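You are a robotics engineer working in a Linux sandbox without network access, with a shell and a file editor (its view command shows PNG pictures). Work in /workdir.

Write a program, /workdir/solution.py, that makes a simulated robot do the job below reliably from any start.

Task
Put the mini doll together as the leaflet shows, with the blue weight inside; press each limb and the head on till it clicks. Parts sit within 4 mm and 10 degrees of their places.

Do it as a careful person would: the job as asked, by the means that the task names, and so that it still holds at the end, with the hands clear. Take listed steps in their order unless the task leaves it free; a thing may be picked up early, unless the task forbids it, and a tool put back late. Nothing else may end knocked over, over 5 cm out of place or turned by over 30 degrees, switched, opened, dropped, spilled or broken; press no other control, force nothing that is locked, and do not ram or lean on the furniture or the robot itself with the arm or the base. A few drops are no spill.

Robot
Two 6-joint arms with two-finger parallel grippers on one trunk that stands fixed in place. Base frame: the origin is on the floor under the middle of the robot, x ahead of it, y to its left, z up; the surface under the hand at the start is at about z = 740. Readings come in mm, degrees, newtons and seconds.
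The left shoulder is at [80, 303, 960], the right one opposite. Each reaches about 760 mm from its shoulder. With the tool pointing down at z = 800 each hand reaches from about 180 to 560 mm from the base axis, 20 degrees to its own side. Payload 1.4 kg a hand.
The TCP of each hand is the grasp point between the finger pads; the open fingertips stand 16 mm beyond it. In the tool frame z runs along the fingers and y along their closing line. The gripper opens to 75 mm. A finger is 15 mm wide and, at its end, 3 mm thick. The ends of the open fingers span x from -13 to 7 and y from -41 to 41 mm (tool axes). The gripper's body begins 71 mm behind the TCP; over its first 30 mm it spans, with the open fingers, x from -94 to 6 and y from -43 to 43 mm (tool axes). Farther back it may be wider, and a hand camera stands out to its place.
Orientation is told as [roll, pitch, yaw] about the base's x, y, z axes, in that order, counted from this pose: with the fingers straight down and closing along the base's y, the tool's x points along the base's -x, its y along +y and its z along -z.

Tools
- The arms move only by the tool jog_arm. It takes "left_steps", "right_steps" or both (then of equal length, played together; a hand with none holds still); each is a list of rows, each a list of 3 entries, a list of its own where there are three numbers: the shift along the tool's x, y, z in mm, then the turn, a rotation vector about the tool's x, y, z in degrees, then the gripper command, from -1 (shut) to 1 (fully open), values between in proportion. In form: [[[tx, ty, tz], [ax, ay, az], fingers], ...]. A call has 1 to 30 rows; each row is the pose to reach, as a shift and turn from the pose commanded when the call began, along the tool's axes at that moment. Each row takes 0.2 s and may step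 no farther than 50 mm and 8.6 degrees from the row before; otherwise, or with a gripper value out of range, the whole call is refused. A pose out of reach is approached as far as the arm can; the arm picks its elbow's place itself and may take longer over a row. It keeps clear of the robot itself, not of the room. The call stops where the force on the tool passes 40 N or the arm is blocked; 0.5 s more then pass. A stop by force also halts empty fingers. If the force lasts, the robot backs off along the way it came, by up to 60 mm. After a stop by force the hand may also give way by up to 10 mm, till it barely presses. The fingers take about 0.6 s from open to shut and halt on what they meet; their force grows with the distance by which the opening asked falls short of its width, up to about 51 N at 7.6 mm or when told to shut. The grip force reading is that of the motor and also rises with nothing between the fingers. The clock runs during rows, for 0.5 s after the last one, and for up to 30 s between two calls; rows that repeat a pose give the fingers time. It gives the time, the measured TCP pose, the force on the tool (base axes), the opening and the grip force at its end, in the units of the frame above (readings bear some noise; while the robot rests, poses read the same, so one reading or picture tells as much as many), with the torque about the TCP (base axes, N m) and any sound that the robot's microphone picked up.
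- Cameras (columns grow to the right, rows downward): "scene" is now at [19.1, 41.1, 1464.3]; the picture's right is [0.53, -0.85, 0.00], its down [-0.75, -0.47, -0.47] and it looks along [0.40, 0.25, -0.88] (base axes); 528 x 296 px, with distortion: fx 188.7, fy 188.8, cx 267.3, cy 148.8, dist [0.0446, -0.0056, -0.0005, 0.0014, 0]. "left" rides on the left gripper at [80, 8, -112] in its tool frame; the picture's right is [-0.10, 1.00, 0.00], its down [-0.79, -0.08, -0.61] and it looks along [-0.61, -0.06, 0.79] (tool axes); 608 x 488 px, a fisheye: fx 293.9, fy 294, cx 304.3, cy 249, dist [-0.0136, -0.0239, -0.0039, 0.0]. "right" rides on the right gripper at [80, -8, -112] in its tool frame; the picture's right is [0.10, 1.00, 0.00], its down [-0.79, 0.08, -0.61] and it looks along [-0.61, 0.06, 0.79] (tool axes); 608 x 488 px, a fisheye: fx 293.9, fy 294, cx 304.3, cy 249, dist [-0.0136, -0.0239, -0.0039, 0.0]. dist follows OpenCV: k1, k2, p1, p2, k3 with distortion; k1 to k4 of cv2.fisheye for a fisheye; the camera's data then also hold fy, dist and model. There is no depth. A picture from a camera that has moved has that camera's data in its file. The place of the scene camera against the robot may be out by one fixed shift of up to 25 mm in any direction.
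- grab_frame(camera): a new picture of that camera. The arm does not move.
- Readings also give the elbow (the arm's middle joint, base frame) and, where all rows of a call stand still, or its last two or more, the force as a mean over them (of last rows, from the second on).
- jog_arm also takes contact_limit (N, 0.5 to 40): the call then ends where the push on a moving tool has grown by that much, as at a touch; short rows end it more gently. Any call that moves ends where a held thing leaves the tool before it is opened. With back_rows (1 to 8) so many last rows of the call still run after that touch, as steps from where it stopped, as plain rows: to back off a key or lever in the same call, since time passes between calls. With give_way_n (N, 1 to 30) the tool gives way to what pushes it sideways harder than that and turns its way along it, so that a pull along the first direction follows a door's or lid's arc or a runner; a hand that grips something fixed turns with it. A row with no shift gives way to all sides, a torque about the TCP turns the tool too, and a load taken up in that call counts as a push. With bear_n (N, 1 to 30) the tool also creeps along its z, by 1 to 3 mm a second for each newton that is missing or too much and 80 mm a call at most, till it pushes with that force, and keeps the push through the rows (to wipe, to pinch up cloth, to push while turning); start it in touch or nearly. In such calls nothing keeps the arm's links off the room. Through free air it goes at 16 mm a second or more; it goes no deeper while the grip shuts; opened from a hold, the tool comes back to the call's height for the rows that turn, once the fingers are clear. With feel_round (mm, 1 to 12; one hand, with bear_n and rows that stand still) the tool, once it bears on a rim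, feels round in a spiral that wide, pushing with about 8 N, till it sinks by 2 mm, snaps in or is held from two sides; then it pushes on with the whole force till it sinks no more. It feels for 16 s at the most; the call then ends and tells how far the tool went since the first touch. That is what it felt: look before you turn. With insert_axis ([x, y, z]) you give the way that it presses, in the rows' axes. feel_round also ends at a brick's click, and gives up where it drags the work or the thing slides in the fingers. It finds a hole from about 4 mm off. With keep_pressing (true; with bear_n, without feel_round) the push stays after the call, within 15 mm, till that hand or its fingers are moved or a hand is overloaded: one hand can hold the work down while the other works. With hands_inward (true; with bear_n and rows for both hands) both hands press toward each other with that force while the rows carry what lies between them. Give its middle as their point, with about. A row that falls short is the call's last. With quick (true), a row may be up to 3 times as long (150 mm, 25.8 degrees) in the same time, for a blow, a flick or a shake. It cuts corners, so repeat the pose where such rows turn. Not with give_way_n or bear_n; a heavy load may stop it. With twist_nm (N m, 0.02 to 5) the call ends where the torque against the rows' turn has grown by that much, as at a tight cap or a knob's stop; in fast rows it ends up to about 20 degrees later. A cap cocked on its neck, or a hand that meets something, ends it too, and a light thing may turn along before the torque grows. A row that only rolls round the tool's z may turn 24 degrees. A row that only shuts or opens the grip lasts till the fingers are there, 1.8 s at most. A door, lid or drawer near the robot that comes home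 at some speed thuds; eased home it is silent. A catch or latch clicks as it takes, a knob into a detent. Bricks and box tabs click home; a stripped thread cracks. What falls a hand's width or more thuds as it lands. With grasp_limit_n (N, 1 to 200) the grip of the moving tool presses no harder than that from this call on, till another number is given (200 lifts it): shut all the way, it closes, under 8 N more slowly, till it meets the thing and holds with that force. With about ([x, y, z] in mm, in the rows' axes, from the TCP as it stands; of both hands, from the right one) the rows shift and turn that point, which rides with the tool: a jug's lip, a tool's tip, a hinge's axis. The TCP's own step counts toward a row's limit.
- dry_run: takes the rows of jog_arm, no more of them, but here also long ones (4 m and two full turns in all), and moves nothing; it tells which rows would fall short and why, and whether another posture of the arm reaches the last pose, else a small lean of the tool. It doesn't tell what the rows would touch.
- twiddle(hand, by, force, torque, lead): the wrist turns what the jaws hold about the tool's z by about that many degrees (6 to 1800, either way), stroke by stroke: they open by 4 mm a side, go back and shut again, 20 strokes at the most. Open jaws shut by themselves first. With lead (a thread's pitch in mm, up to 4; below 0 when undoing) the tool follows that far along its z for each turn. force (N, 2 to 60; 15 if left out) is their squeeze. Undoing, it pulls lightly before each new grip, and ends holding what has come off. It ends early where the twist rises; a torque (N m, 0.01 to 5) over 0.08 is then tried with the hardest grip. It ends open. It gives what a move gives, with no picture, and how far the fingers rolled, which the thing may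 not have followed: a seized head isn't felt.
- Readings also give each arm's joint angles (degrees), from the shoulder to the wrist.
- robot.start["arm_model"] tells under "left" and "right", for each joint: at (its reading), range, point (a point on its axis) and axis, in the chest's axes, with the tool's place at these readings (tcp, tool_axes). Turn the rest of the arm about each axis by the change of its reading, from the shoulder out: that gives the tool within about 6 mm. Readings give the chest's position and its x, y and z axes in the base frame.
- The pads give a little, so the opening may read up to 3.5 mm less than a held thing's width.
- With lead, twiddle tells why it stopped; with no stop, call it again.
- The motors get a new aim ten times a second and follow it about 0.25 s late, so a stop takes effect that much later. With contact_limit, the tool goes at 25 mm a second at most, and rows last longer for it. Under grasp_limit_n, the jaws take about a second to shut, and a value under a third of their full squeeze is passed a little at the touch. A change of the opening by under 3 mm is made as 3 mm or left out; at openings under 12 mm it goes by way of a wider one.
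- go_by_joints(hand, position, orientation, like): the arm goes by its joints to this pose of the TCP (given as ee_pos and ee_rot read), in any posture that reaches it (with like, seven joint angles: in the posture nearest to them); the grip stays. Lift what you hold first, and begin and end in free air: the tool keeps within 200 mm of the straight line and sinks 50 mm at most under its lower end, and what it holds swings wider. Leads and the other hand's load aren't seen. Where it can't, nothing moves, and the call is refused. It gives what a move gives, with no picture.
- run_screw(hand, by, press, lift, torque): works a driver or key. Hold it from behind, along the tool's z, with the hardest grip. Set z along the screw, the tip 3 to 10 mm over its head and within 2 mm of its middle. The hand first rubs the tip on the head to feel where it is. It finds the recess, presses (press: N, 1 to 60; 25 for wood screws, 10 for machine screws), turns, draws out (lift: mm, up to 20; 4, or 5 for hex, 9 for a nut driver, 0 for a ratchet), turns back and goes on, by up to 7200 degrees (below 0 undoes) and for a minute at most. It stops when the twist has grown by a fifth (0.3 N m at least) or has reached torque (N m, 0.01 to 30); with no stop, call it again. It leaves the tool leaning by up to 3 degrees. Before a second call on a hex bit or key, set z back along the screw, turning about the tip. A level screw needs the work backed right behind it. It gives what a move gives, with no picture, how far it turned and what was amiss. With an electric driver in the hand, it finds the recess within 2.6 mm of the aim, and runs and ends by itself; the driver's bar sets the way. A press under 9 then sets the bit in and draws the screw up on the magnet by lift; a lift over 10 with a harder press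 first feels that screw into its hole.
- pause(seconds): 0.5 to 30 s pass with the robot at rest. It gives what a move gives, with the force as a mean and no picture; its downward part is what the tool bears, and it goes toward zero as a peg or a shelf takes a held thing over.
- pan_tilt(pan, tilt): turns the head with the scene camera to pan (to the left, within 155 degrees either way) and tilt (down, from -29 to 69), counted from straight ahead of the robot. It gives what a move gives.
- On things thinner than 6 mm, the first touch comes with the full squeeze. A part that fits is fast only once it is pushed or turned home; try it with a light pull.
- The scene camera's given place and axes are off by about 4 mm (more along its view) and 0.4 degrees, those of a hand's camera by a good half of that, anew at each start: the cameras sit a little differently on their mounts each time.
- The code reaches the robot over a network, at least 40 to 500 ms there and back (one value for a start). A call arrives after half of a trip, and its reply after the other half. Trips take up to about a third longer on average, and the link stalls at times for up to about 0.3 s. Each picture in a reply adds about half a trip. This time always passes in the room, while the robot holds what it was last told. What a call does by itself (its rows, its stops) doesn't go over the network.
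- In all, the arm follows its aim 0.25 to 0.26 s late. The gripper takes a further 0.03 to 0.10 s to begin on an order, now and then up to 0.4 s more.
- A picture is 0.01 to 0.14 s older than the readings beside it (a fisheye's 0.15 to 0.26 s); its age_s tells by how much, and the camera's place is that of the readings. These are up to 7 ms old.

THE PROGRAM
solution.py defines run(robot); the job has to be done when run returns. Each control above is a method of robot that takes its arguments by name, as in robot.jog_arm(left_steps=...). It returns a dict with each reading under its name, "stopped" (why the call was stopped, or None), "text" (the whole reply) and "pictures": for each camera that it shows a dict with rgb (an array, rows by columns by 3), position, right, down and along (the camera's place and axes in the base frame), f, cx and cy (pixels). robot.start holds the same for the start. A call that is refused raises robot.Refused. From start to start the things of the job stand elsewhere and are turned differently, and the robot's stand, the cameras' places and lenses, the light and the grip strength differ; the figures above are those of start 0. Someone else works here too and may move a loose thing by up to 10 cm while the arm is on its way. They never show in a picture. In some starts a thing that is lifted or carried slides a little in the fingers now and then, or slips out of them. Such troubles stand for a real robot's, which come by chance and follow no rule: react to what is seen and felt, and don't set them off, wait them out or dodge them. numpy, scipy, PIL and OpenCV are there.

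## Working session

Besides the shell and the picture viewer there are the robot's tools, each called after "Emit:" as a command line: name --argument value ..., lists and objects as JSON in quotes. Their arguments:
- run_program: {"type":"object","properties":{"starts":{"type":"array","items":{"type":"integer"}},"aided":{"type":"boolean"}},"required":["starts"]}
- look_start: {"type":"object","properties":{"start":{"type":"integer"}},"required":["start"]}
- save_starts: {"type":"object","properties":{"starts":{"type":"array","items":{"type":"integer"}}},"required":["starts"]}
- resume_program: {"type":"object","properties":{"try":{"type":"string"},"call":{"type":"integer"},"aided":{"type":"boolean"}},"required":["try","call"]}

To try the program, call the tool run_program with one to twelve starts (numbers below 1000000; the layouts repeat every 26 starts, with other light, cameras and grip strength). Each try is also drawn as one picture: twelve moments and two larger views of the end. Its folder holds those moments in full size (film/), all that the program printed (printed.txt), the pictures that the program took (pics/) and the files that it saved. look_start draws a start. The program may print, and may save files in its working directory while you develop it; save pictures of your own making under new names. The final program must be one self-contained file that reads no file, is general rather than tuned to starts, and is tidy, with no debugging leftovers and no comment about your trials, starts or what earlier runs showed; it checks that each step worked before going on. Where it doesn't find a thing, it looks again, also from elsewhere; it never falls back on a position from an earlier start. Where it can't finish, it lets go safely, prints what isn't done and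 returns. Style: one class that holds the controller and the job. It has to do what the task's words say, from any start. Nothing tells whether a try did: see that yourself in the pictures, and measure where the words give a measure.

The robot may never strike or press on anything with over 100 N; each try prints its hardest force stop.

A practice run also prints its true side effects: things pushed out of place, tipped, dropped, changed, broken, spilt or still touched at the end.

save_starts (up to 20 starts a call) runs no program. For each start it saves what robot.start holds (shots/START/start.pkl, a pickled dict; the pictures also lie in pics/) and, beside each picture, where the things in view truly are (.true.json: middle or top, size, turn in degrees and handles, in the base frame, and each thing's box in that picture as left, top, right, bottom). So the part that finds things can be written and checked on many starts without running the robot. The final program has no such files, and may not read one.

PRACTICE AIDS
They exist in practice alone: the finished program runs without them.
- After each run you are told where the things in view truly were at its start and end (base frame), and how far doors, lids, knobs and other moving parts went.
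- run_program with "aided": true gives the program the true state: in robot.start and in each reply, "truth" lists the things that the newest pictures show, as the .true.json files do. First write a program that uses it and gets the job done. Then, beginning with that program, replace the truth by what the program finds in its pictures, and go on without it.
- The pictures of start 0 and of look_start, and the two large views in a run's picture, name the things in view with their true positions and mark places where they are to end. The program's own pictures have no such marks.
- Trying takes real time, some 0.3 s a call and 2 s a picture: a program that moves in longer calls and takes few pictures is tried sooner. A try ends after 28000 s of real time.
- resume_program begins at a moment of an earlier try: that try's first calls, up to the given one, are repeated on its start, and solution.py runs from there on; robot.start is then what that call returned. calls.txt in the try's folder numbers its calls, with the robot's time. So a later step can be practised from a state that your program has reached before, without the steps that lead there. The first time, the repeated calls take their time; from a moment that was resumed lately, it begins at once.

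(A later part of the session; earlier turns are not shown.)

```bash
cd /workdir; cat src/n_skills.py src/o_run.py src/x_dev.py; cat build.sh resume.sh; cat src/z_blob.py | cut -c1-200
```

```text
    # --------------------------------------------------------------- handling

    def find_in_place(self, hand, part):
        """Looks at a part that is about to be touched, which must not have gone far."""
        before = self.where(part)
        if not self.look(hand, part) and not self.look(hand, part, any_way=True):
            if part.pose is not None:
                self.forget(part)
            raise Setback("the %s is not where it was" % part.kind)
        change = twist_of(inverse(before) @ self.where(part))
        if norm(change[:3]) > 40 or norm(change[3:]) > 25:
            raise Setback("the %s has moved" % part.kind)

    def grip(self, hand, part, grasp):
        """Comes down on a part, looking on the way, and shuts the fingers on it."""
        hand.asked = HOLDS[part.kind][0]
        self.travel(hand, raised(self.where(part) @ grasp, HOVER))
        for heights, step in (((HOVER, 40), 12), ((40, 14), 8), ((14, 0), 4)):
            self.find_in_place(hand, part)
            goal = self.where(part) @ grasp
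            room, parts = self.gaps(self.body(hand, goal, hand.asked), self.family(part))
            if min(room + 3, parts.min(), joint_margin(self.joints_for(hand, goal))) < 0:
                raise Setback("no room to take the %s" % part.kind)
            self.check(hand, self.slide(hand, *raised(goal, np.array(heights)), step=step))
        self.look(hand, part)
        self.settle(hand, self.where(part) @ grasp, 1.0, tries=6)
        self.check(hand, self.set_grip(hand, 0))
        if hand.opening < 3:
            raise Setback("the fingers missed the %s" % part.kind)
        self.put_in_fingers(hand, part)

    def inspect(self, hand, part):
        """Finds how a part sits in the fingers, in which it may have slid."""
        for mm, degrees in ((1, 2), (4, 10), (10, 25)):
            self.loosen(part, mm, degrees)
            if self.look(hand, part):
                return
            self.check(hand, True)
        raise Setback("the %s doesn't show in the hand" % part.kind)

    def pick(self, hand, part, grasp):
        self.park(self.other(hand))
        self.grip(hand, part, grasp)
        self.hand_over(part, hand)
        self.inspect(hand, part)
        self.check(hand, self.slide(hand, raised(self.where(hand), 30), step=8))

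    def withdraw(self, hand, part, back=0):
        """Opens the fingers round a part, looks at it, backs off by so much and rises clear of it."""
        self.set_grip(hand, HOLDS[part.kind][0])
        self.slacken(hand, 1)
        self.look(hand, part)
        clear = self.where(hand) @ shift(0, 0, -back)
        self.check(hand, self.slide(hand, clear, raised(clear, HOVER - back), step=8))

    def put_down(self, hand, part, station):
        """Sets the held part down till it bears on the table."""
        def goal(height):
            return raised(station @ inverse(part.pose), height)

        self.travel(hand, goal(HOVER))
        for height, step in ((30, 12), (7, 6)):
            self.inspect(hand, part)
            if self.clearance(hand, self.joints_for(hand, goal(np.array([7]))))[0] < -2:
                raise Setback("the place for the %s is taken" % part.kind)
            self.check(hand, self.slide(hand, goal(height), step=step))
        self.settle(hand, goal(6), 1.0, tries=6)
        self.check(hand, self.slide(hand, goal(-6), step=3, learn=False))
        self.play([(hand, np.array([hand.q + hand.bias] * 3))])
        self.hand_over(part, None)
        self.loosen(part, 1.5, 4)
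        self.put_on_table(part)
        self.withdraw(hand, part)
        self.find_in_place(hand, part)

    # ------------------------------------------------------------- assembling

    def aimed(self, plan, gap, aside=0):
        """Tool pose at which the held part is so far out of its seat."""
        return self.where(self.torso) @ shift(plan.job.out * gap + aside) @ plan.seat @ inverse(plan.part.pose)

    def offset(self, plan):
        """How far the part is out of its seat and how far aside, in the torso's frame, and by how much it is turned."""
        pose = inverse(self.where(self.torso)) @ self.where(plan.part)
        away, turned = pose[:3, 3] - plan.seat[:3, 3], norm(twist_of(inverse(plan.seat) @ pose)[3:])
        return away @ plan.job.out, away - plan.job.out * (away @ plan.job.out), turned

    def watch(self, plan, touched=0.0):
        """The cameras look at the part and the doll, which may have given way where they were touched."""
        for doubt in (touched, touched + 1.5, touched + 4):
            self.loosen(plan.part, 0.1 + doubt, 0.3 + 2.5 * doubt)
            self.loosen(self.torso, 0.1 + doubt, 0.3 + 2 * doubt)
            seen = {}
            for hand in plan.watchers:
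                self.slacken(hand, 0.15 + min(touched, 0.5))
                self.look(hand, self.torso, plan.part)
                seen[hand] = {part for part in self.parts if part.fit and part.fit.good}
            self.check(plan.hand, True)
            if (set.union(*seen.values()) if plan.holder else seen[plan.watchers[0]]) >= {self.torso, plan.part}:
                return
        raise Setback("lost sight of the %s or of the doll" % plan.part.kind)

    def observe(self, plan):
        """The other hand lends its camera, from the side."""
        helper, job = self.other(plan.hand), plan.job
        lane = self.body(plan.hand, np.array([self.where(plan.hand), self.aimed(plan, job.entry)]), plan.hand.opening)
        points = apply(self.where(self.torso), plan.seat[:3, 3] + np.outer(job.entry + np.array([0, -20, 50]), job.out))
        sight = points[0] - (self.aimed(plan, job.entry) @ plan.hand.mount)[:3, 3]
        tool = self.viewpoint(helper, points, 160, 70 if job.out[2] else 55, lane.reshape(-1, 4), sight)[1]
        if tool is not None:
            self.travel(helper, tool)
            plan.watchers.insert(0, helper)

    def hold(self, plan):
        """The other hand takes the torso and holds it down."""
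        helper, site, job = self.other(plan.hand), self.where(self.torso), plan.job
        cost, blocked = self.assess(helper, site @ job.holds, OPEN, self.family(self.torso), [plan.part])
        apart = ball_gaps(self.body(helper, site @ job.holds, OPEN),
                          self.body(plan.hand, self.aimed(plan, 0), plan.hand.opening)).min(1)
        cost += self.bother(blocked) * 10 + 2 * np.clip(1 - apart / 30, 0, 2) ** 2 + 25 * job.holds[:, 1, 1] ** 2
        if cost.min() > 10:
            raise Setback("no room to hold the torso")
        self.grip(helper, self.torso, shift(job.out) @ job.holds[cost.argmin()])
        plan.holder, plan.watchers = helper, [helper, plan.hand]
        self.put_on_table(self.torso)
        self.watch(plan, 0.7)

    def engage(self, plan):
        """Strokes towards the seat, each aimed by how the last one missed, till the part has entered."""
        hand, entry, aim = plan.hand, plan.job.entry, np.zeros(3)
        for attempt in range(12):
            self.check(hand, self.slide(hand, self.aimed(plan, entry + 12, aim), step=4))
            self.check(hand, self.slide(hand, self.aimed(plan, entry + 3, aim), step=1.5, learn=False))
            self.watch(plan)
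            gap, aside, _ = self.offset(plan)
            if norm(aside) < 0.8 + 0.15 * attempt:
                self.check(hand, self.slide(hand, self.aimed(plan, entry - 6, aim), step=1.2, learn=False))
                self.watch(plan, 0.5)
                gap, aside, _ = self.offset(plan)
                if gap < entry - 2.5 or self.clicked:
                    return
            aim -= 0.7 * aside
        raise Setback("the %s won't enter" % plan.part.kind)

    def pulse(self, plan, force, lean):
        """One push on the part, with the holder pushing back. Leaning keeps the hands' bodies apart."""
        site = self.where(self.torso)
        push, point = -force * site[:3, :3] @ plan.job.out, apply(site, plan.seat[:3, 3])
        leads = [(plan.hand, self.strain(plan.hand, push, point))]
        if plan.holder:
            leads.append((plan.holder, self.strain(plan.holder, -0.7 * push, point)
                          + self.strain(plan.holder, -0.4 * force * UP, site[:3, 3])))
        shares, plans = np.r_[np.linspace(0, 1, 8), 1, 1, np.linspace(1, 0, 7)], []
        for hand, lead in leads:
            tools = forward(hand.name, backward(hand.name, hand.command) + lead * shares[:, None])
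            plans.append((hand, backward(hand.name, tools @ turn(1, -lean * shares))))
        return self.play(plans)

    def press(self, plan):
        """Pushes harder and harder till the part clicks, and enters it anew where it has come askew."""
        force, lean = 8, 0
        for _ in range(12):
            gap, aside, turned = self.offset(plan)
            if not self.clicked and (gap > plan.job.entry - 2 or norm(aside) > 2 or turned > 4):
                self.check(plan.hand, self.slide(plan.hand, self.aimed(plan, gap, aside), step=1.5, learn=False))
                self.engage(plan)
            done = self.clicked or self.pulse(plan, force, lean)
            if self.clicked:
                return
            force, lean = (min(force + 3, 28), lean) if done else (force, min(lean + 6, 18))
            self.watch(plan, 0.7)
        raise Setback("the %s doesn't click" % plan.part.kind)

    def assemble(self, plan):
        hand, part, job = plan.hand, plan.part, plan.job
        plan.holder, plan.watchers, self.clicked = None, [hand], False
        self.pick(hand, part, plan.grasp)
        self.travel(hand, raised(self.aimed(plan, job.entry + 45 - 25 * job.out[2]), 40 - 30 * job.out[2]))
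        self.inspect(hand, part)
        self.find_in_place(hand, self.torso)
        self.check(hand, self.slide(hand, raised(self.aimed(plan, job.entry + 25), 12 - 12 * job.out[2]), step=8))
        self.observe(plan)
        self.watch(plan, 2)
        self.engage(plan)
        if part is self.weight:
            self.check(hand, self.slide(hand, self.aimed(plan, RELEASE), step=4, learn=False))
        elif part is not self.soother:
            if job.holds is not None:
                self.hold(plan)
            self.press(plan)
        self.assume(part, self.torso, plan.seat, 1, 3)
        self.jobs.remove(job)
        self.withdraw(hand, part, 0 if job.out[2] else 35)
        if plan.holder:
            self.park(hand)
            self.withdraw(plan.holder, self.torso)

    def free_hands(self):
        """After a setback: sets down what is held, lets go of the rest and rises."""
        for hand in self.hands:
            if hand.asked == 0 and not self.held(hand):
                self.play([(hand, np.linspace(backward(hand.name, hand.command), hand.q, 5))])
                self.set_grip(hand, OPEN)
        raise RuntimeError("setback")

    def run(self):
        self.survey()
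        for _ in range(40):
            if not self.jobs:
                break
            try:
                if self.missing():
                    self.search(*self.missing())
                plan = self.prepare()
                if plan:
                    self.assemble(plan)
            except Setback as setback:
                print("Setback:", setback)
                if any(hand.asked == 0 for hand in self.hands):
                    self.free_hands()
        for hand in self.hands:
            self.park(hand)


def run(robot):
    DollMaker(robot).run()


import pickle, time, os, sys, types
sys.modules['rec'] = types.ModuleType('rec'); sys.modules['rec'].Record = Record; Record.__module__ = 'rec'
np.set_printoptions(precision=2, suppress=True, linewidth=190)


def true_pose(t):
    c = np.array(t['centre'], float); n = t['name'].split()[-1]
    if n in ('torso', 'head'):
        return n, shift(c[0], c[1], TABLE) @ turn(2, t['yaw'] - 90) @ shift(-2.2 * (n == 'head'), 0, 0)
    if n == 'leg':
        return n, shift(c[0], c[1], TABLE) @ turn(2, t['yaw'] + 173.3) @ shift(-40, 0, 0) @ REST[n]
    if n == 'arm':
        n, s = ('left arm', 1) if t['tilt'] == 94 else ('right arm', -1)
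        return n, shift(c[0], c[1], TABLE) @ turn(2, t['yaw'] + 90 * s) @ shift(-22.5, 20 * s, 0) @ REST[n]
    return n, shift(c[0], c[1], TABLE)


class Counting:
    def __init__(s, robot):
        s.r = robot; s.start = robot.start; s.Refused = robot.Refused; s.n = 0; s.last = robot.start; s.truth = robot.start.get('truth')
    def __getattr__(s, k):
        def f(**kw):
            s.n += 1; s.last = getattr(s.r, k)(**kw)
            if s.last.get('truth'): s.truth = s.last['truth']
            if s.last.get('stopped'): print('#%d STOPPED' % s.n, s.last['stopped'])
            extra = [l for l in s.last['text'].split('\n') if not l.startswith(('left', 'right', 'clock', 'chest', 'head pan', 'stops so far', 'stopped in'))]
            extra += [l for l in s.last['text'].split('\n') if 'reach' in l]
            if extra and k != 'grab_frame': print('#%d' % s.n, k, extra)
            return s.last
        return f


class Trial(DollMaker):
    quiet = True
    def __init__(s, robot):
        os.makedirs('dbg', exist_ok=True)
        if 'BLOB' in globals():
            s.robot = Counting(robot); s.models = build_models(); s.load(BLOB)
        else: super().__init__(Counting(robot))
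    def say(s, *a): print('#%d' % s.robot.n, *a)
    def state(s, full):
        return pickle.dumps({k: v for k, v in s.__dict__.items() if k not in ('robot', 'models', 'view', 'shots') and (full or k != 'room')}, 4)
    def dump(s, name):
        for p in s.parts: p.model = None
        views = [h.__dict__.pop('view', None) for h in s.hands]
        open('dbg/%s.pkl' % name, 'wb').write(pickle.dumps((s.robot.n, s.state(not name.isdigit()))))
        for p in s.parts: p.model = s.models[p.kind]
        for h, v in zip(s.hands, views): h.view = v
    def load(s, blob):
        s.robot.n, st = pickle.loads(blob); s.__dict__.update(pickle.loads(st)); s.shots = None; s.clicked = False
        for j in s.jobs:
            for k in list_jobs():
                if k.kind == j.kind and norm(k.seats[0, :3, 3] - j.seats[0, :3, 3]) < 12: j.__dict__.update(k.__dict__)
        for h in s.hands: h.view = Record(focal=np.array([294., 294]), centre=np.array([304., 246]), lens=[0, -.0039, -.0239, -.0136, 1], green=np.zeros((488, 608)))
        for p in s.parts: p.model = s.models[p.kind]
    def snapshot(s, hand):
        v = super().snapshot(hand); s.dump('%04d' % s.robot.n)
        pickle.dump(dict(s.robot.last['pictures'][hand.name], rgb=cv2.imencode('.png', v.rgb)[1], hand=hand.name), open('dbg/%04d.pic' % s.robot.n, 'wb'))
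        return v
    def draw(s, view):
        k = 2; im = cv2.resize((255 * (view.rgb / 255.) ** .7).astype(np.uint8), None, fx=k, fy=k, interpolation=cv2.INTER_CUBIC)
        for p in s.known():
            l = outline(view, p.model, s.expectation(view, p).pose, s.surroundings(view, p))
            if len(l.point) < 3: continue
            find_edges(view, l, 3)
            for uv, q, o in zip(project(view, l.point), l.sure, l.offset):
                cv2.circle(im, tuple(np.round(uv * k + .5).astype(int).tolist()), 1, (80, 80, 255) if q < .3 else (0, 255, 0) if abs(o) < 1 else (255, 0, 0), -1)
        cv2.imwrite('dbg/%04d_%s.jpg' % (s.robot.n, view.hand.name), im[..., ::-1])
    def look(s, hand, *wanted, **kw):
        r = super().look(hand, *wanted, **kw); s.draw(hand.view)
        s.say('look', hand.name, r, ' '.join('%s%s:%.2f/%d/%d' % ('' if p.fit.good else '!', p.kind.replace(' ', '')[:5], p.fit.match, p.fit.shown, p.fit.oddness) for p in s.known() if p.fit and p.fit.shown > 15))
        return r
    def settle(s, hand, goal, within=0.6, point=(0, 0, 0), *a, **kw):
        n = s.robot.n; r = super().settle(hand, goal, within, point, *a, **kw)
        if not s.quiet or not r: s.say('settle', hand.name, r, s.robot.n - n, twist_about(apply(s.where(hand), point), goal @ inverse(s.where(hand))), 'bias', hand.bias, 'band', hand.band)
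        return r
    def follow(s, hand, path, learn=True, extra=0.):
        q0, c0 = hand.q.copy(), backward(hand.name, hand.command); r = super().follow(hand, path, learn, extra)
        with open('dbg/follow.txt', 'a') as f: print(s.robot.n, hand.index, int(learn), len(path), *np.r_[q0, c0, path[-1], backward(hand.name, hand.command), hand.q].round(3), file=f)
        return r
    def from_truth(s, things):
        for t in things:
            k, P = true_pose(t)
            for p in s.parts:
                if p.kind == k and (p.pose is None or norm(p.pose[:3, 3] - P[:3, 3]) < 20):
                    if p.pose is None: s.assume(p, None, P, 2, 3); s.put_on_table(p)
                    break
    def refresh_map(s):
        if s.shots: super().refresh_map()
    def pick(s, hand, part, grasp):
        s.say('PICK', hand.name, part.kind, 'at', twist_of(s.where(part)), 'tilt %.0f' % tilt_of(s.where(part) @ grasp)); super().pick(hand, part, grasp)
        s.say('picked', hand.opening, twist_of(grasp @ part.pose))
    def put_down(s, hand, part, station):
        s.say('PUT', twist_of(station)); super().put_down(hand, part, station); s.say('put', twist_of(inverse(station) @ s.where(part)))
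    def watch(s, plan, touched=0.):
        a = twist_of(inverse(s.where(s.torso) @ plan.seat) @ s.where(plan.part)); super().watch(plan, touched)
        s.say('read', a[:3], 'seen', twist_of(inverse(s.where(s.torso) @ plan.seat) @ s.where(plan.part)), 'F', plan.hand.force)
    def prepare(s):
        s.dump('P%04d' % s.robot.n); return super().prepare()
    def hold(s, plan):
        s.plan = plan; s.dump('hold%04d' % s.robot.n); s.say('HOLD'); super().hold(plan)
    def pulse(s, plan, *a):
        r = super().pulse(plan, *a); s.say('pulse', plan.job.kind, a, r, 'SNAP' * s.clicked); return r
    def press(s, plan):
        s.plan = plan; s.dump('press%04d' % s.robot.n); super().press(plan)
    def assemble(s, plan):
        s.say('JOB', plan.job.kind); super().assemble(plan); s.say('done', plan.job.kind, twist_of(inverse(plan.seat) @ plan.part.pose))
    def survey(s):
        if s.shots is not None: super().survey()


def run(robot):
    Trial(robot).run()
#!/bin/sh
cd /workdir/src; cat [a-w]_*.py "$@" > ../solution.py
#!/bin/sh
# resume.sh RUN STATE files...
r=$(ls -d runs/$1* | head -1); f=$(find $r -name "$2.pkl" | head -1); shift; shift
python3 -c "import base64,zlib;print('\nimport base64,zlib\nBLOB=zlib.decompress(base64.b64decode(%r))'%base64.b64encode(zlib.compress(open('$f','rb').read())).decode())" > src/z_blob.py
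./build.sh x_dev.py z_blob.py "$@"

import base64,zlib
BLOB=zlib.decompress(base64.b64decode('eJw8nHc413/UxkWIZGfLnsne43uQvfdK9lb2HlmFpMwkZUaFykpS+h4aWpK0kDKSlFJGJZSn53muz88frsvV1z+u0znnvu/XeadvtdyzRd/gAQ1F+taT/hRbKP73K7VUMp/eNzzOOyrYO8zXvzSfIyz2YESirKdve
```

```bash
cd /workdir; ls runs/035_start10 runs/035_start10/film; cat dev/p.sh dev/show.py dev/ed.py dev/fake.py; cat runs/035_start10/calls.txt | tail -3
```

```text
runs/035_start10:
calls.txt
dbg
film
film.png
pics
printed.txt
solution.py

runs/035_start10/film:
00_268s.png
01_299s.png
02_335s.png
03_373s.png
04_420s.png
05_470s.png
06_523s.png
07_582s.png
08_649s.png
09_722s.png
10_801s.png
11_845s.png
#!/bin/sh
# p.sh RUN [all]: the printed log without traceback, and without successful looks unless asked
f=$(ls -d /workdir/runs/$1* | head -1)/printed.txt
if [ -z "$2" ]; then sed '/^Traceback/,$d' $f | grep -v 'look [a-z]* True' | cut -c1-190; else sed '/^Traceback/,$d' $f | sed -n "/^#$2 /,/^#$3 /p" | cut -c1-170; fi
import sys,glob,cv2,numpy as np
run=sorted(glob.glob('/workdir/runs/%s*'%sys.argv[1]))[0];ims=[];z=None
for a in sys.argv[2:]:
    if a.startswith('z'): z=[int(x) for x in a[1:].split(',')];continue
    f=sorted(glob.glob(run+'/**/%04d_*.jpg'%int(a),recursive=True))
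    if not f: print('no',a);continue
    im=cv2.imread(f[0])
    im=im[z[1]*2-z[2]*2:z[1]*2+z[2]*2,z[0]*2-z[2]*2:z[0]*2+z[2]*2] if z else im[:,120:1096]
    im=cv2.resize(im,(600,600),interpolation=cv2.INTER_AREA);cv2.putText(im,f[0].split('/')[-1][:-4],(5,20),0,.7,(0,255,255),2);ims.append(im)
n=2 if len(ims) in(2,4) else min(3,len(ims))
while len(ims)%n: ims.append(ims[0]*0)
cv2.imwrite('/workdir/tmp/a.png',np.vstack([np.hstack(ims[i:i+n]) for i in range(0,len(ims),n)]))
def sub(f,a,b,c=1):
    f='/workdir/src/'+f; s=open(f).read(); assert s.count(a)>=1,(f,a); assert c==0 or s.count(a)==c,(f,a,s.count(a)); open(f,'w').write(s.replace(a,b))
def cut(f,a,b,new):
    """replace from the start of a up to (not including) b"""
    f='/workdir/src/'+f; s=open(f).read(); i=s.index(a); j=s.index(b,i+1) if b else len(s); open(f,'w').write(s[:i]+new+s[j:])
from off import *
import time,traceback
class Fake(DollMaker):
    def setup(s,n,seed=0):
        s.room,poses=pickle.load(open('/workdir/tmp/room%d.pkl'%n,'rb')); s.log=[]; s.n=n; s.film=[]; s.random=np.random.default_rng(seed); s.calls=0; s.looks=0
        T=truth(n); d=np.median([min((p[:3,3]-P[:3,3] for k,P in T),key=norm) for p in poses if p is not None],0)*(1,1,0)
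        for p,P in zip(s.parts,poses):
            if P is None: P=shift(d)@max((Q for k,Q in T if k==p.kind),key=lambda Q:min(norm(Q[:3,3]+d-x[:3,3]) for x in poses if x is not None))
            P=shift(P[0,3],P[1,3],TABLE)@turn(2,azimuth(P[:3,0]))@REST[p.kind]; s.assume(p,None,P,1,1)
        for h in s.hands: h.q=s.joints_for(h,s.home(h)); h.command=forward(h.name,h.q); h.parked=True; h.adrift=False; h.band*=0
    def survey(s): pass
    def refresh_map(s): pass
    def put_on_table(s,part):
        P=s.where(part)
        if (P@inverse(REST[part.kind]))[2,2]>.9: part.pose=shift(P[0,3],P[1,3],TABLE)@turn(2,azimuth(P[:3,0]))@REST[part.kind]
    def look(s,hand,*w,**k):
        s.looks+=1
        for p in s.parts: p.fit=Record(good=True)
        return True
    def follow(s,hand,path,learn=True,extra=0):
        s.calls+=1; m=joint_margin(path).min()
        if m<0: s.log.append('LIMIT%.0f'%m)
        hand.q=path[-1].copy(); hand.command=forward(hand.name,hand.q); hand.opening=hand.asked or hand.opening; return True
    def play(s,plans,**o): s.clicked=True; return True
    def strain(s,*a): return np.zeros(6)
    def set_grip(s,hand,o,**k): hand.opening=o or max(hand.asked-26,8); hand.asked=o; return True
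    def shot(s): s.film.append(([(p.kind,moved_balls(s.where(p),p.model.balls)) for p in s.known()],[s.body(h,s.where(h),h.opening) for h in s.hands],s.log[-1]))
    def pick(s,hand,part,grasp):
        s.log.append('%s:%s(%d)'%(hand.name[0].upper(),part.kind.replace('left ','l').replace('right ','r'),round(float(tilt_of(s.where(part)@grasp))))); super().pick(hand,part,grasp); s.shot()
    def put_down(s,hand,part,st):
        s.log[-1]+='>%d,%d,%d'%(st[0,3],st[1,3],azimuth(st[:3,0])); super().put_down(hand,part,st); s.shot()
    def engage(s,plan):
        super().engage(plan); s.log[-1]+='*%d%s'%(tilt_of(s.where(plan.hand)),'' if len(plan.watchers)>1 else ' NOOBS'); s.shot()
        g=ball_gaps(*[s.body(h,s.where(h),h.opening) for h in s.hands]).min()
        if g<10: s.log.append('ARMS%.0f'%g)
    def route(s,hand,goal):
        path=super().route(hand,goal); c=s.clearance(hand,path).min()
        if c<3:
            cs=s.clearance(hand,path); k=cs.argmin(); b=s.body(hand,forward(hand.name,path[k]),hand.opening if s.held(hand) else hand.asked); room,parts=s.gaps(b,s.family(s.held(hand)) if s.held(hand) else ()); o=s.other(hand)
            s.log.append('CLOSE%.0f[%s %d/%d room%.0f %s%.0f arms%.0f]'%(c,hand.name[0],k,len(path),room,s.parts[parts.argmin()].kind,parts.min(),ball_gaps(b,s.body(o,s.where(o),o.opening)).min())+str((ball_gaps(b,s.body(o,s.where(o),o.opening)).argmin(),ball_gaps(s.body(o,s.where(o),o.opening),b).argmin())))
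        return path
def draw(s):
    ims=[]
    for parts,hands,name in s.film:
        r=s.room; im=cv2.resize(np.dstack([(r.tall<0)*155,(r.edge>0)*60+r.flat*30,r.flat*(r.edge<=0)*100]).astype(np.uint8)[10:95,45:145],None,fx=4,fy=4,interpolation=0)
        def circ(b,c,t): 
            for x,y,z,q in b: cv2.circle(im,(int((y+455)*.4),int((x+5)*.4)),int(q*.4),c,t)
        for k,b in parts: circ(b,{'weight':(255,100,0),'soother':(255,255,0),'torso':(255,255,255),'head':(50,80,160)}.get(k,(120,160,255)),-1)
        for b in hands: circ(b[::2],(160,160,160),1)
        ims.append(im[::-1,::-1].copy())
    sheet(ims,[f[2] for f in s.film],n=5)
def job(n,seed=0,show=False):
    s=maker(survey_replies(0)[0],Fake); s.setup(n,seed); t=time.time()
    try:
        for i in range(16):
            if not s.jobs: break
            plan=s.prepare()
            if plan: s.assemble(plan)
    except Setback as e:
        s.log.append('SETBACK %s'%e)
        if show: traceback.print_exc()
    print('%2d %3.0fs moves %d left %d |'%(n,time.time()-t,sum('>' in l for l in s.log),len(s.jobs)),' '.join(s.log),flush=True)
    if show: draw(s); print(s.calls,s.looks)
    return s
def j2(n): job(n%26,n//26)
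if __name__=='__main__':
    if len(sys.argv)==2: job(int(sys.argv[1])%26,int(sys.argv[1])//26,True)
    else:
        from multiprocessing import Pool
        Pool(2).map(j2,[int(a) for a in sys.argv[1:]] or range(26),1)
506 834.8 s jog_arm
507 839.2 s jog_arm
508 844.7 s jog_arm
```

```bash
cd /workdir; cat runs/035_start10/printed.txt | cut -c1-220
```

```text
#301 JOB right arm
#301 PICK left right arm at [638.93 316.59 752.3   -4.26  -3.58 119.8 ] tilt 48
#303 look left True torso:0.78/223/1 head:0.91/209/1 weigh:1.00/28/0 leg:0.77/133/0 leg:0.66/70/0 !lefta:0.63/39/0 right:0.89/301/7
#305 look left True torso:0.73/239/0 head:0.87/164/0 weigh:0.96/29/0 leg:0.82/128/0 !leg:0.40/63/0 lefta:0.79/34/0 right:0.88/328/0
#307 look left True torso:0.69/242/0 head:0.92/115/0 weigh:1.05/27/0 leg:0.77/143/0 !leg:0.29/40/0 !lefta:0.46/38/0 right:0.80/316/0
#309 look left True torso:0.67/244/0 head:0.96/76/0 weigh:0.99/26/0 leg:0.65/149/0 !leg:0.35/32/0 !lefta:0.62/37/0 right:0.81/283/0
#311 look left True torso:0.62/243/0 head:0.84/57/0 weigh:1.01/26/0 leg:0.68/150/0 !leg:0.38/34/0 !lefta:0.63/37/0 right:0.76/237/0
#312 picked 21.8 [ 0.71 -0.45  1.67  0.86  3.14  0.24]
#314 look left True torso:0.80/252/3 head:0.93/235/2 !weigh:0.31/16/0 leg:0.89/214/3 leg:0.85/162/0 right:0.73/228/0 sooth:0.73/42/0
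#315 look left True torso:0.80/249/0 head:0.93/236/0 !weigh:0.32/15/0 leg:0.90/212/0 leg:0.86/163/0 right:0.79/229/0 sooth:0.75/42/0
#318 look right True torso:0.78/279/0 head:0.97/74/2 weigh:0.95/49/0 lefta:0.92/215/2 right:0.88/182/0 sooth:0.81/53/0
#319 look left True torso:0.76/224/0 head:0.94/258/1 weigh:0.96/33/0 leg:0.83/246/0 leg:0.80/164/0 lefta:0.83/47/0 right:0.78/127/2 sooth:0.67/43/0
#319 read [32.08 -1.52 11.12] seen [34.56 -2.32 11.79  0.6  -0.6  -1.09] F [-0.6  0.4  1.2]
#322 look right True torso:0.79/289/0 head:0.82/38/0 weigh:0.93/49/0 lefta:0.92/215/0 right:0.89/149/1 sooth:0.84/53/0
#323 look left True torso:0.74/248/0 head:0.93/187/0 weigh:0.94/33/0 leg:0.79/287/0 leg:0.80/189/0 lefta:0.71/74/0 right:0.75/142/0 sooth:0.69/46/0
#323 read [ 9.16 -1.21 -0.41] seen [ 9.41 -0.89 -0.98  0.02  0.17  0.1 ] F [-1.   0.1  0.1]
#326 look right True torso:0.79/287/0 head:0.86/37/0 weigh:0.93/49/0 lefta:0.92/219/0 right:0.88/162/0 sooth:0.88/53/0
#327 look left True torso:0.77/233/0 head:0.94/189/0 weigh:0.96/36/0 leg:0.83/285/0 leg:0.83/192/0 lefta:0.74/71/0 right:0.76/162/0 sooth:0.67/46/0
#327 read [10.17  0.33  0.49] seen [10.32  0.24  0.92 -0.29 -0.11 -0.05] F [-1.8  1.  -0.3]
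#330 look right True torso:0.78/287/0 head:0.87/38/0 weigh:0.95/49/0 lefta:0.91/217/0 right:0.88/159/0 sooth:0.86/53/0
#331 look left True torso:0.76/236/0 head:0.94/187/0 weigh:0.97/34/0 leg:0.83/285/0 leg:0.80/168/0 lefta:0.59/72/0 right:0.75/138/0 sooth:0.68/46/0
#331 read [10.88  0.1  -1.04] seen [10.93  0.   -1.1  -0.21  0.07  0.2 ] F [-1.5  0.1  0.5]
#333 look right True torso:0.74/288/3 !head:0.34/31/0 weigh:0.95/50/0 lefta:0.90/199/6 right:0.57/137/2 sooth:0.89/52/0
#334 look left True torso:0.82/252/2 head:0.93/175/5 weigh:0.97/32/0 leg:0.83/291/0 leg:0.82/196/1 lefta:0.76/93/0 right:0.74/160/0 sooth:0.70/47/0
#334 read [ 3.45 -0.31 -2.34] seen [ 7.35  2.25 -4.38  1.41  1.52  3.47] F [-3.   0.8  0.1]
#337 look right True torso:0.73/293/4 head:0.91/31/0 weigh:0.90/49/1 lefta:0.71/216/7 right:0.88/148/1 sooth:0.80/53/0
#338 look left True torso:0.78/242/4 head:0.87/165/3 weigh:0.91/34/0 leg:0.86/288/0 leg:0.81/202/4 lefta:0.80/80/0 right:0.74/155/0 sooth:0.68/47/0
#338 read [ 9.71 -1.21  3.  ] seen [ 8.38  0.3   4.36 -0.89 -1.62  1.1 ] F [-2.3  1.5  0.8]
#341 look right True torso:0.76/291/0 head:0.93/31/0 weigh:0.95/48/0 lefta:0.92/222/1 right:0.91/148/0 sooth:0.80/53/0
#342 look left True torso:0.75/249/0 head:0.90/172/1 weigh:1.00/28/0 leg:0.81/285/0 leg:0.81/192/0 lefta:0.66/80/0 right:0.76/148/0 sooth:0.70/47/0
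#342 read [10.66 -2.76 -0.51] seen [10.89 -2.7  -0.29 -0.61 -0.35  0.46] F [-2.7  0.3  0.6]
#345 look right True torso:0.78/291/0 head:0.93/31/0 weigh:0.94/48/0 lefta:0.91/220/0 right:0.91/158/0 sooth:0.87/53/0
#346 look left True torso:0.76/249/0 head:0.90/160/0 weigh:1.02/30/0 leg:0.81/283/0 leg:0.79/188/0 !lefta:0.51/74/0 right:0.78/159/0 sooth:0.73/47/0
#346 read [ 9.92 -1.23 -0.82] seen [10.06 -0.94 -0.51 -0.09  0.02  0.01] F [-0.9  1.3  0.4]
#348 look right True torso:0.76/250/0 !head:0.90/23/0 weigh:0.95/48/0 lefta:0.92/222/0 right:0.88/148/0 sooth:0.87/53/0
#349 look left True torso:0.83/243/0 weigh:1.05/32/0 leg:0.82/299/0 leg:0.79/195/0 lefta:0.72/83/0 right:0.74/158/0 sooth:0.75/47/0
#349 read [2.14 0.11 0.72] seen [ 2.23  0.25 -0.19  0.15  0.05 -0.33] F [ 1.8  1.2 -0.8]
#349 HOLD
#352 look right True torso:0.76/293/3 head:0.92/205/1 weigh:0.96/63/0 leg:0.94/156/0 leg:0.89/88/1 lefta:0.80/144/0 right:0.78/107/0
#354 look right True torso:0.92/381/3 head:0.95/213/0 weigh:0.87/62/0 leg:0.82/56/0 leg:0.89/354/0 lefta:0.78/210/0 right:0.82/97/0
#356 look right True torso:0.90/430/1 head:0.95/216/0 weigh:0.71/63/0 leg:0.92/168/0 leg:0.79/352/0 lefta:0.70/236/0
#358 look right True torso:0.87/412/4 head:0.96/219/1 leg:0.83/141/0 leg:0.77/346/0 !lefta:0.52/198/0 !right:1.00/17/0
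#360 look right False torso:0.82/364/0 head:0.96/218/0 leg:0.84/145/0 leg:0.79/344/1 !lefta:0.52/220/1
#361 look left True torso:0.77/235/0 !weigh:0.82/21/0 leg:0.84/299/0 leg:0.79/197/0 lefta:0.66/68/0 right:0.78/152/0 sooth:0.75/47/0
#361 read [1.82 1.09 0.98] seen [ 2.32 -0.13  0.29 -0.1  -0.06 -0.05] F [ 1.4 -0.1 -2.6]
#362 jog_arm ['heard: snap']
#362 pulse right arm (8, 0) True SNAP
#364 look left True torso:0.79/274/0 weigh:0.92/30/0 leg:0.84/303/0 leg:0.76/197/0 lefta:0.60/41/0 right:0.75/158/0 sooth:0.69/48/0
#368 look right True torso:0.90/410/0 head:0.96/218/1 !weigh:0.31/22/0 leg:0.89/140/0 leg:0.79/354/1 lefta:0.64/194/2 !right:0.99/19/0
#369 done right arm [ 0.44  0.09  0.   -0.15  0.53  0.45]
#369 PICK left head at [634.36 198.73 739.81   0.15   0.11 -33.75] tilt 32
#372 look left True head:0.96/291/2
#374 look left True head:0.96/353/1
#376 look left True head:0.96/400/0
#378 look left True head:0.95/402/0
#384 look left True head:0.96/321/0
#385 picked 54.2 [ 0.85  0.83  0.99  0.33 -0.35 -0.16]
#385 PUT [ 585.97  222.58  740.      0.      0.   -112.08]
#387 look left True torso:0.72/250/5 head:0.96/328/0 weigh:0.99/38/0 leg:0.88/174/1 leg:0.85/46/0 lefta:0.57/56/0 right:0.72/96/0
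#389 look left True torso:0.69/185/2 head:0.96/326/0 !weigh:1.17/15/0 leg:0.75/178/0 leg:0.72/64/0 !lefta:0.58/36/0 !right:0.45/122/0
#396 settle left False 6 [ 1.72 -1.14  2.33 -0.32 -0.53  0.46] bias [-0.05 -0.28  0.16 -0.16 -0.19 -0.1 ] band [0.27 0.55 0.57 0.57 0.48 0.32]
#400 look left True !torso:0.48/111/0 head:0.97/386/0 leg:0.66/177/0 leg:0.57/75/0 !right:0.35/93/0 !sooth:0.43/28/0
#402 look left True torso:0.72/220/0 head:0.99/292/1 !weigh:0.98/22/0 leg:0.88/172/0 leg:0.88/44/0 lefta:0.66/58/0 right:0.61/88/0 sooth:0.79/45/0
#402 put [-0.02 -0.53  0.08 -0.09  0.03  0.06]
#402 JOB head
#402 PICK left head at [ 585.49  222.8   740.08   -0.03    0.11 -112.01] tilt 16
#404 look left True head:0.97/265/3 sooth:0.91/45/0
#406 look left True head:0.97/331/1
#408 look left True head:0.97/369/8
#410 look left True head:0.97/402/0
#414 look left True head:0.98/302/0
#415 picked 56.9 [-0.81  0.13  1.66 -0.23  0.49  0.34]
#417 look left True torso:0.68/239/2 head:0.96/259/0 leg:0.98/166/1 leg:0.98/215/0 lefta:0.90/145/0 right:0.97/156/0
#418 look left True torso:0.70/242/0 head:0.96/255/0 leg:0.98/166/0 leg:0.98/215/0 lefta:0.90/144/0 right:0.97/156/0
#421 look right True torso:0.76/185/0 head:0.96/173/0 weigh:0.88/40/0 leg:0.89/196/0 leg:0.95/139/0 lefta:0.92/103/0 right:0.96/150/0 sooth:0.88/49/0
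#422 look left True torso:0.70/250/0 head:0.96/247/0 leg:0.98/169/1 leg:0.98/219/0 lefta:0.90/146/0 right:0.97/160/0
#422 read [-0.82  0.9  27.42] seen [-1.1   0.28 28.16 -0.29  0.06 -0.1 ] F [-2.2  0.9 -0.9]
#425 look right True torso:0.81/172/0 head:0.96/138/0 leg:0.87/196/0 leg:0.95/131/0 lefta:0.92/103/0 right:0.97/150/0 sooth:0.87/49/0
#426 look left True torso:0.86/201/0 head:0.96/219/0 leg:0.98/182/0 leg:0.98/232/0 lefta:0.88/115/0 right:0.97/163/0
#426 read [0.34 0.91 9.1 ] seen [ 0.23  0.98  8.66 -0.13 -0.09 -0.23] F [-0.1 -0.5  1.3]
#429 look right True torso:0.83/177/0 head:0.92/158/3 leg:0.91/195/0 leg:0.95/133/0 lefta:0.93/101/0 right:0.97/150/0 sooth:0.90/49/0
#430 look left True torso:0.87/208/1 head:0.96/225/0 leg:0.97/182/0 leg:0.98/231/0 lefta:0.87/119/0 right:0.97/162/0
#430 read [-0.61  0.26 10.59] seen [-0.21  1.55  9.93  0.01  0.15 -0.19] F [ 1.4 -0.8  0. ]
#433 look right True torso:0.78/181/0 head:0.95/167/1 leg:0.88/195/0 leg:0.94/131/0 lefta:0.91/100/0 right:0.97/150/0 sooth:0.91/49/0
#434 look left True torso:0.85/202/1 head:0.96/221/0 leg:0.98/181/0 leg:0.98/229/0 lefta:0.88/113/0 right:0.96/155/0
#434 read [-0.61 -2.4  11.22] seen [-0.49 -0.97 11.32 -0.02  0.08 -0.16] F [ 0.9 -1.5  0.9]
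#436 look right True torso:0.92/130/0 head:0.96/129/0 leg:0.90/195/0 leg:0.95/134/0 lefta:0.93/102/0 right:0.98/149/0 sooth:0.86/49/0
#437 look left True torso:0.84/188/0 head:0.97/214/0 leg:0.98/186/0 leg:0.98/234/0 lefta:0.85/118/0 right:0.97/159/0 !sooth:0.64/17/0
#437 read [ 0.16 -0.88  0.87] seen [-0.16 -0.74  1.18 -0.1  -0.04 -0.35] F [ 0.  -1.   0.6]
#438 pulse head (8, 0) True 
#439 look right True torso:0.94/123/0 head:0.96/127/0 leg:0.88/195/0 leg:0.94/136/0 lefta:0.93/97/0 right:0.97/152/0 sooth:0.87/49/0
#440 look left True torso:0.85/191/0 head:0.96/214/0 leg:0.98/190/0 leg:0.98/233/0 lefta:0.86/119/0 right:0.97/158/0 !sooth:0.70/22/0
#440 read [ 0.17  0.1  -1.89] seen [-0.02 -0.38 -1.73  0.25  0.   -0.57] F [-2.6  0.6  0.1]
#441 jog_arm ['heard: snap']
#441 pulse head (11, 0) True SNAP
#443 look left True torso:0.83/180/1 head:0.98/299/1 leg:0.98/194/1 leg:0.98/238/0 lefta:0.86/108/0 right:0.96/159/0 !sooth:0.89/22/0
#444 done head [ 0.15 -0.11 -2.08  0.51 -0.05 -0.67]
#444 JOB soother
#444 PICK right soother at [592.45 -96.37 740.23   0.3    0.29   1.24] tilt -24
#447 look right True sooth:0.98/89/0
#449 look right True sooth:0.92/103/4
#451 look right True sooth:0.93/118/4
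#453 look right True sooth:0.95/126/4
#459 settle right False 6 [-0.24  0.26  0.    0.67  1.24 -0.05] bias [-0.05 -0.19 -0.2   0.18 -0.08 -0.02] band [0.28 0.59 0.41 0.42 0.45 0.41]
#461 look right True sooth:0.93/38/0
#462 picked 10.5 [-0.8   0.54 -0.3   1.34  1.61 -0.06]
#465 look right True torso:0.83/208/2 head:0.88/169/1 leg:0.89/195/0 leg:0.85/181/0 lefta:0.92/158/0 right:0.93/159/0 sooth:1.01/36/0
#466 look right True torso:0.81/206/0 head:0.89/169/0 leg:0.90/207/0 leg:0.90/167/0 lefta:0.92/158/0 right:0.92/158/0 sooth:1.07/35/0
#469 look left True torso:0.81/142/0 head:0.99/246/0 leg:0.98/192/0 lefta:0.89/81/0 sooth:0.73/70/0
#470 look right True torso:0.77/222/1 head:0.94/157/0 leg:0.89/285/0 leg:0.90/220/0 lefta:0.86/185/0 right:0.92/181/0 sooth:1.08/33/0
#470 read [-7.88  7.29 24.77] seen [-8.7   6.6  24.27  0.87  4.64 -0.13] F [-0.4  0.6  2.2]
#473 look left True torso:0.84/145/0 head:0.98/247/0 leg:0.98/169/0 lefta:0.91/39/0 sooth:0.82/50/0
#474 look right True torso:0.85/251/0 head:0.92/138/0 leg:0.87/309/0 leg:0.86/263/0 lefta:0.85/192/0 right:0.92/195/0 sooth:0.97/31/0
#474 read [0.83 0.53 4.58] seen [ 0.7   0.4   3.92 -0.4  -0.55 -0.34] F [-2.4 -2.6  0.7]
#477 look left True torso:0.83/142/0 head:0.98/247/0 leg:0.99/166/0 lefta:0.94/40/0 sooth:0.81/50/0
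#478 look right True torso:0.79/243/1 head:0.91/136/0 leg:0.89/343/0 leg:0.86/281/0 lefta:0.83/203/0 right:0.92/195/0 sooth:1.00/31/0
#478 read [ 2.16 -1.05  3.55] seen [ 2.05 -1.38  4.07  0.05 -0.32  0.48] F [-1.9 -3.1  0.1]
#481 look left True torso:0.81/148/0 head:0.98/239/0 leg:0.98/166/0 lefta:0.89/39/0 sooth:0.78/51/1
#482 look right True torso:0.81/240/0 head:0.92/148/0 leg:0.88/290/0 leg:0.86/242/0 lefta:0.88/197/0 right:0.90/202/0 sooth:0.92/32/0
#482 read [-2.24  0.7   3.21] seen [-2.35  0.83  2.36 -0.13 -0.56 -0.51] F [-1.7 -4.3  0.2]
#485 look left True torso:0.81/148/0 head:0.98/239/0 leg:0.99/161/0 lefta:0.88/45/0 sooth:0.78/49/0
#486 look right True torso:0.82/243/0 head:0.91/139/0 leg:0.89/337/0 leg:0.87/272/0 lefta:0.83/202/0 right:0.92/201/0 sooth:0.96/31/0
#486 read [ 1.53 -1.31  3.63] seen [ 1.83 -1.28  3.58  0.03 -0.34  0.3 ] F [-1.3 -3.9 -0.3]
#489 look left True torso:0.83/150/0 head:0.98/242/0 leg:0.98/166/2 lefta:0.89/38/0 sooth:0.79/51/0
#490 look right True torso:0.81/255/0 head:0.91/148/0 leg:0.89/298/0 leg:0.84/256/0 lefta:0.85/198/0 right:0.92/196/0 sooth:0.98/31/0
#490 read [-0.56  1.2   3.13] seen [-1.19  0.81  2.73  0.71 -0.53 -0.21] F [-0.7 -2.8 -0.2]
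#493 look left True torso:0.84/149/0 head:0.98/242/0 leg:0.99/162/0 lefta:0.93/37/0 sooth:0.73/51/0
#494 look right True torso:0.83/256/0 head:0.93/146/0 leg:0.90/291/0 leg:0.86/259/0 lefta:0.84/195/0 right:0.92/194/0 sooth:0.97/31/0
#494 read [-2.04 -0.83  2.9 ] seen [-2.09 -0.91  3.13  0.41 -0.32 -0.57] F [-2.2 -3.3  0.7]
#497 look left True torso:0.85/157/0 head:0.98/244/0 leg:0.98/165/5 lefta:0.87/38/0 sooth:0.71/54/0
#498 look right True torso:0.79/248/0 head:0.89/148/0 leg:0.89/300/0 leg:0.87/251/2 lefta:0.82/195/0 right:0.93/197/0 sooth:0.91/31/0
#498 read [0.2  0.61 3.61] seen [-0.3   0.31  2.89  0.67 -0.78 -0.24] F [-1.5 -4.4  0.6]
#499 jog_arm ['heard: snap']
#500 look left False torso:0.84/162/1 head:0.94/249/2 leg:0.99/170/0 lefta:0.99/26/0 !sooth:0.23/29/0
#501 look right True torso:0.79/230/1 head:0.94/142/0 leg:0.88/349/1 leg:0.89/262/0 lefta:0.82/205/0 right:0.85/204/0 sooth:0.96/31/0
#502 look left True torso:0.82/151/0 head:0.98/249/0 leg:0.99/168/0 lefta:0.90/36/0 sooth:0.70/39/0
#503 look right True torso:0.81/242/0 head:0.94/142/0 leg:0.88/372/1 leg:0.87/258/0 lefta:0.84/210/0 right:0.84/200/0 sooth:0.86/31/0
#503 read [-0.66  1.03 -4.24] seen [ 2.09 -2.47  0.58  0.56  2.45  0.31] F [ 0.6  2.5 -1.7]
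#505 look right False torso:0.79/238/2 !head:0.23/102/0 !leg:0.37/330/6 leg:0.70/256/5 lefta:0.72/217/1 right:0.61/216/1 !sooth:0.10/123/1
#506 done soother [0. 0. 0. 0. 0. 0.]
```

View /workdir/runs/035_start10/film.png

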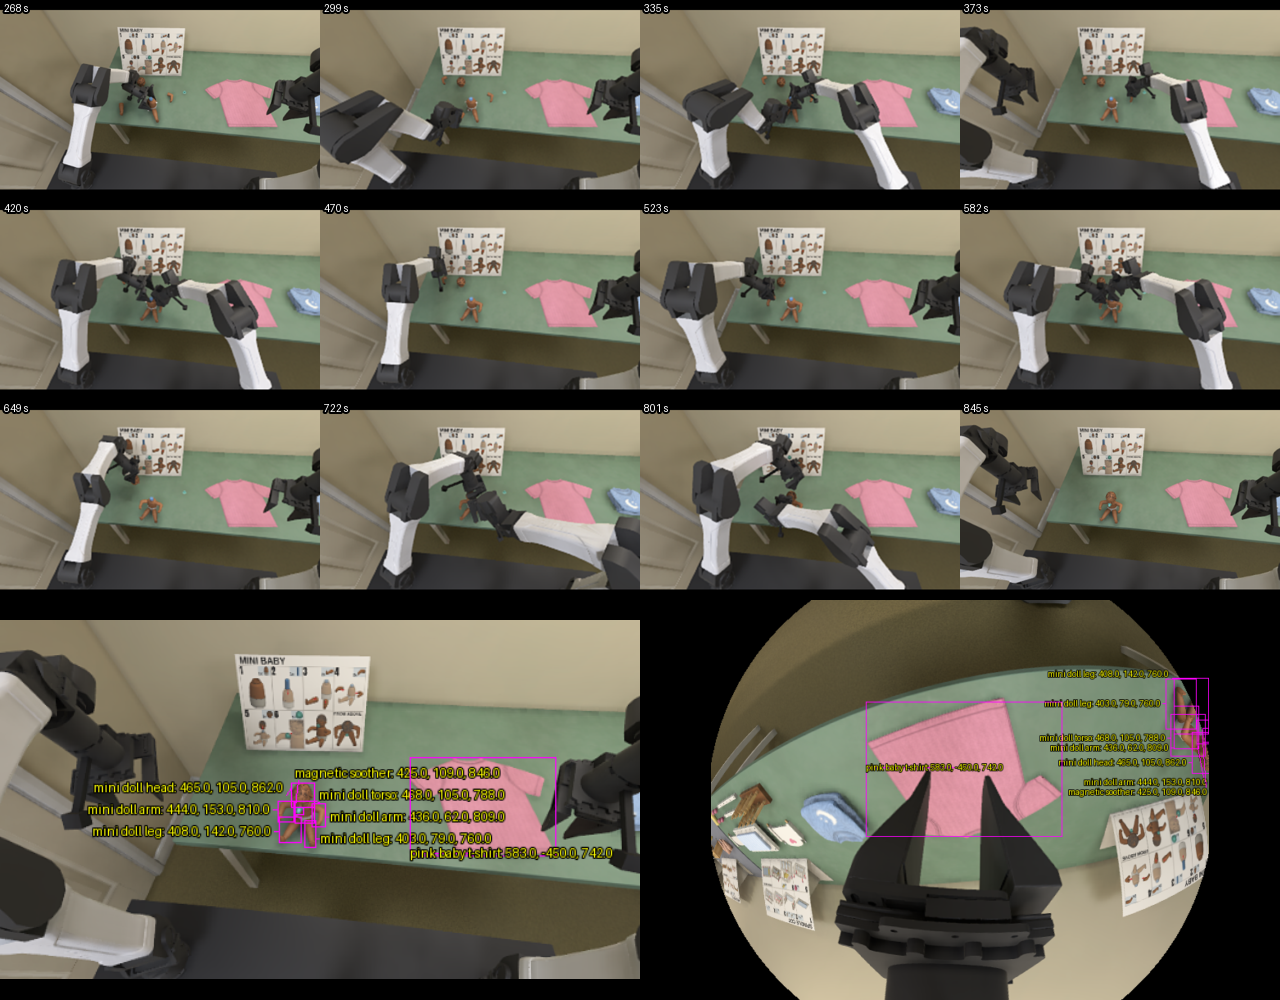

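```bash
cd /workdir; python3 dev/show.py 035 497 498 500 501 502 505
```

```text
(no output)
```

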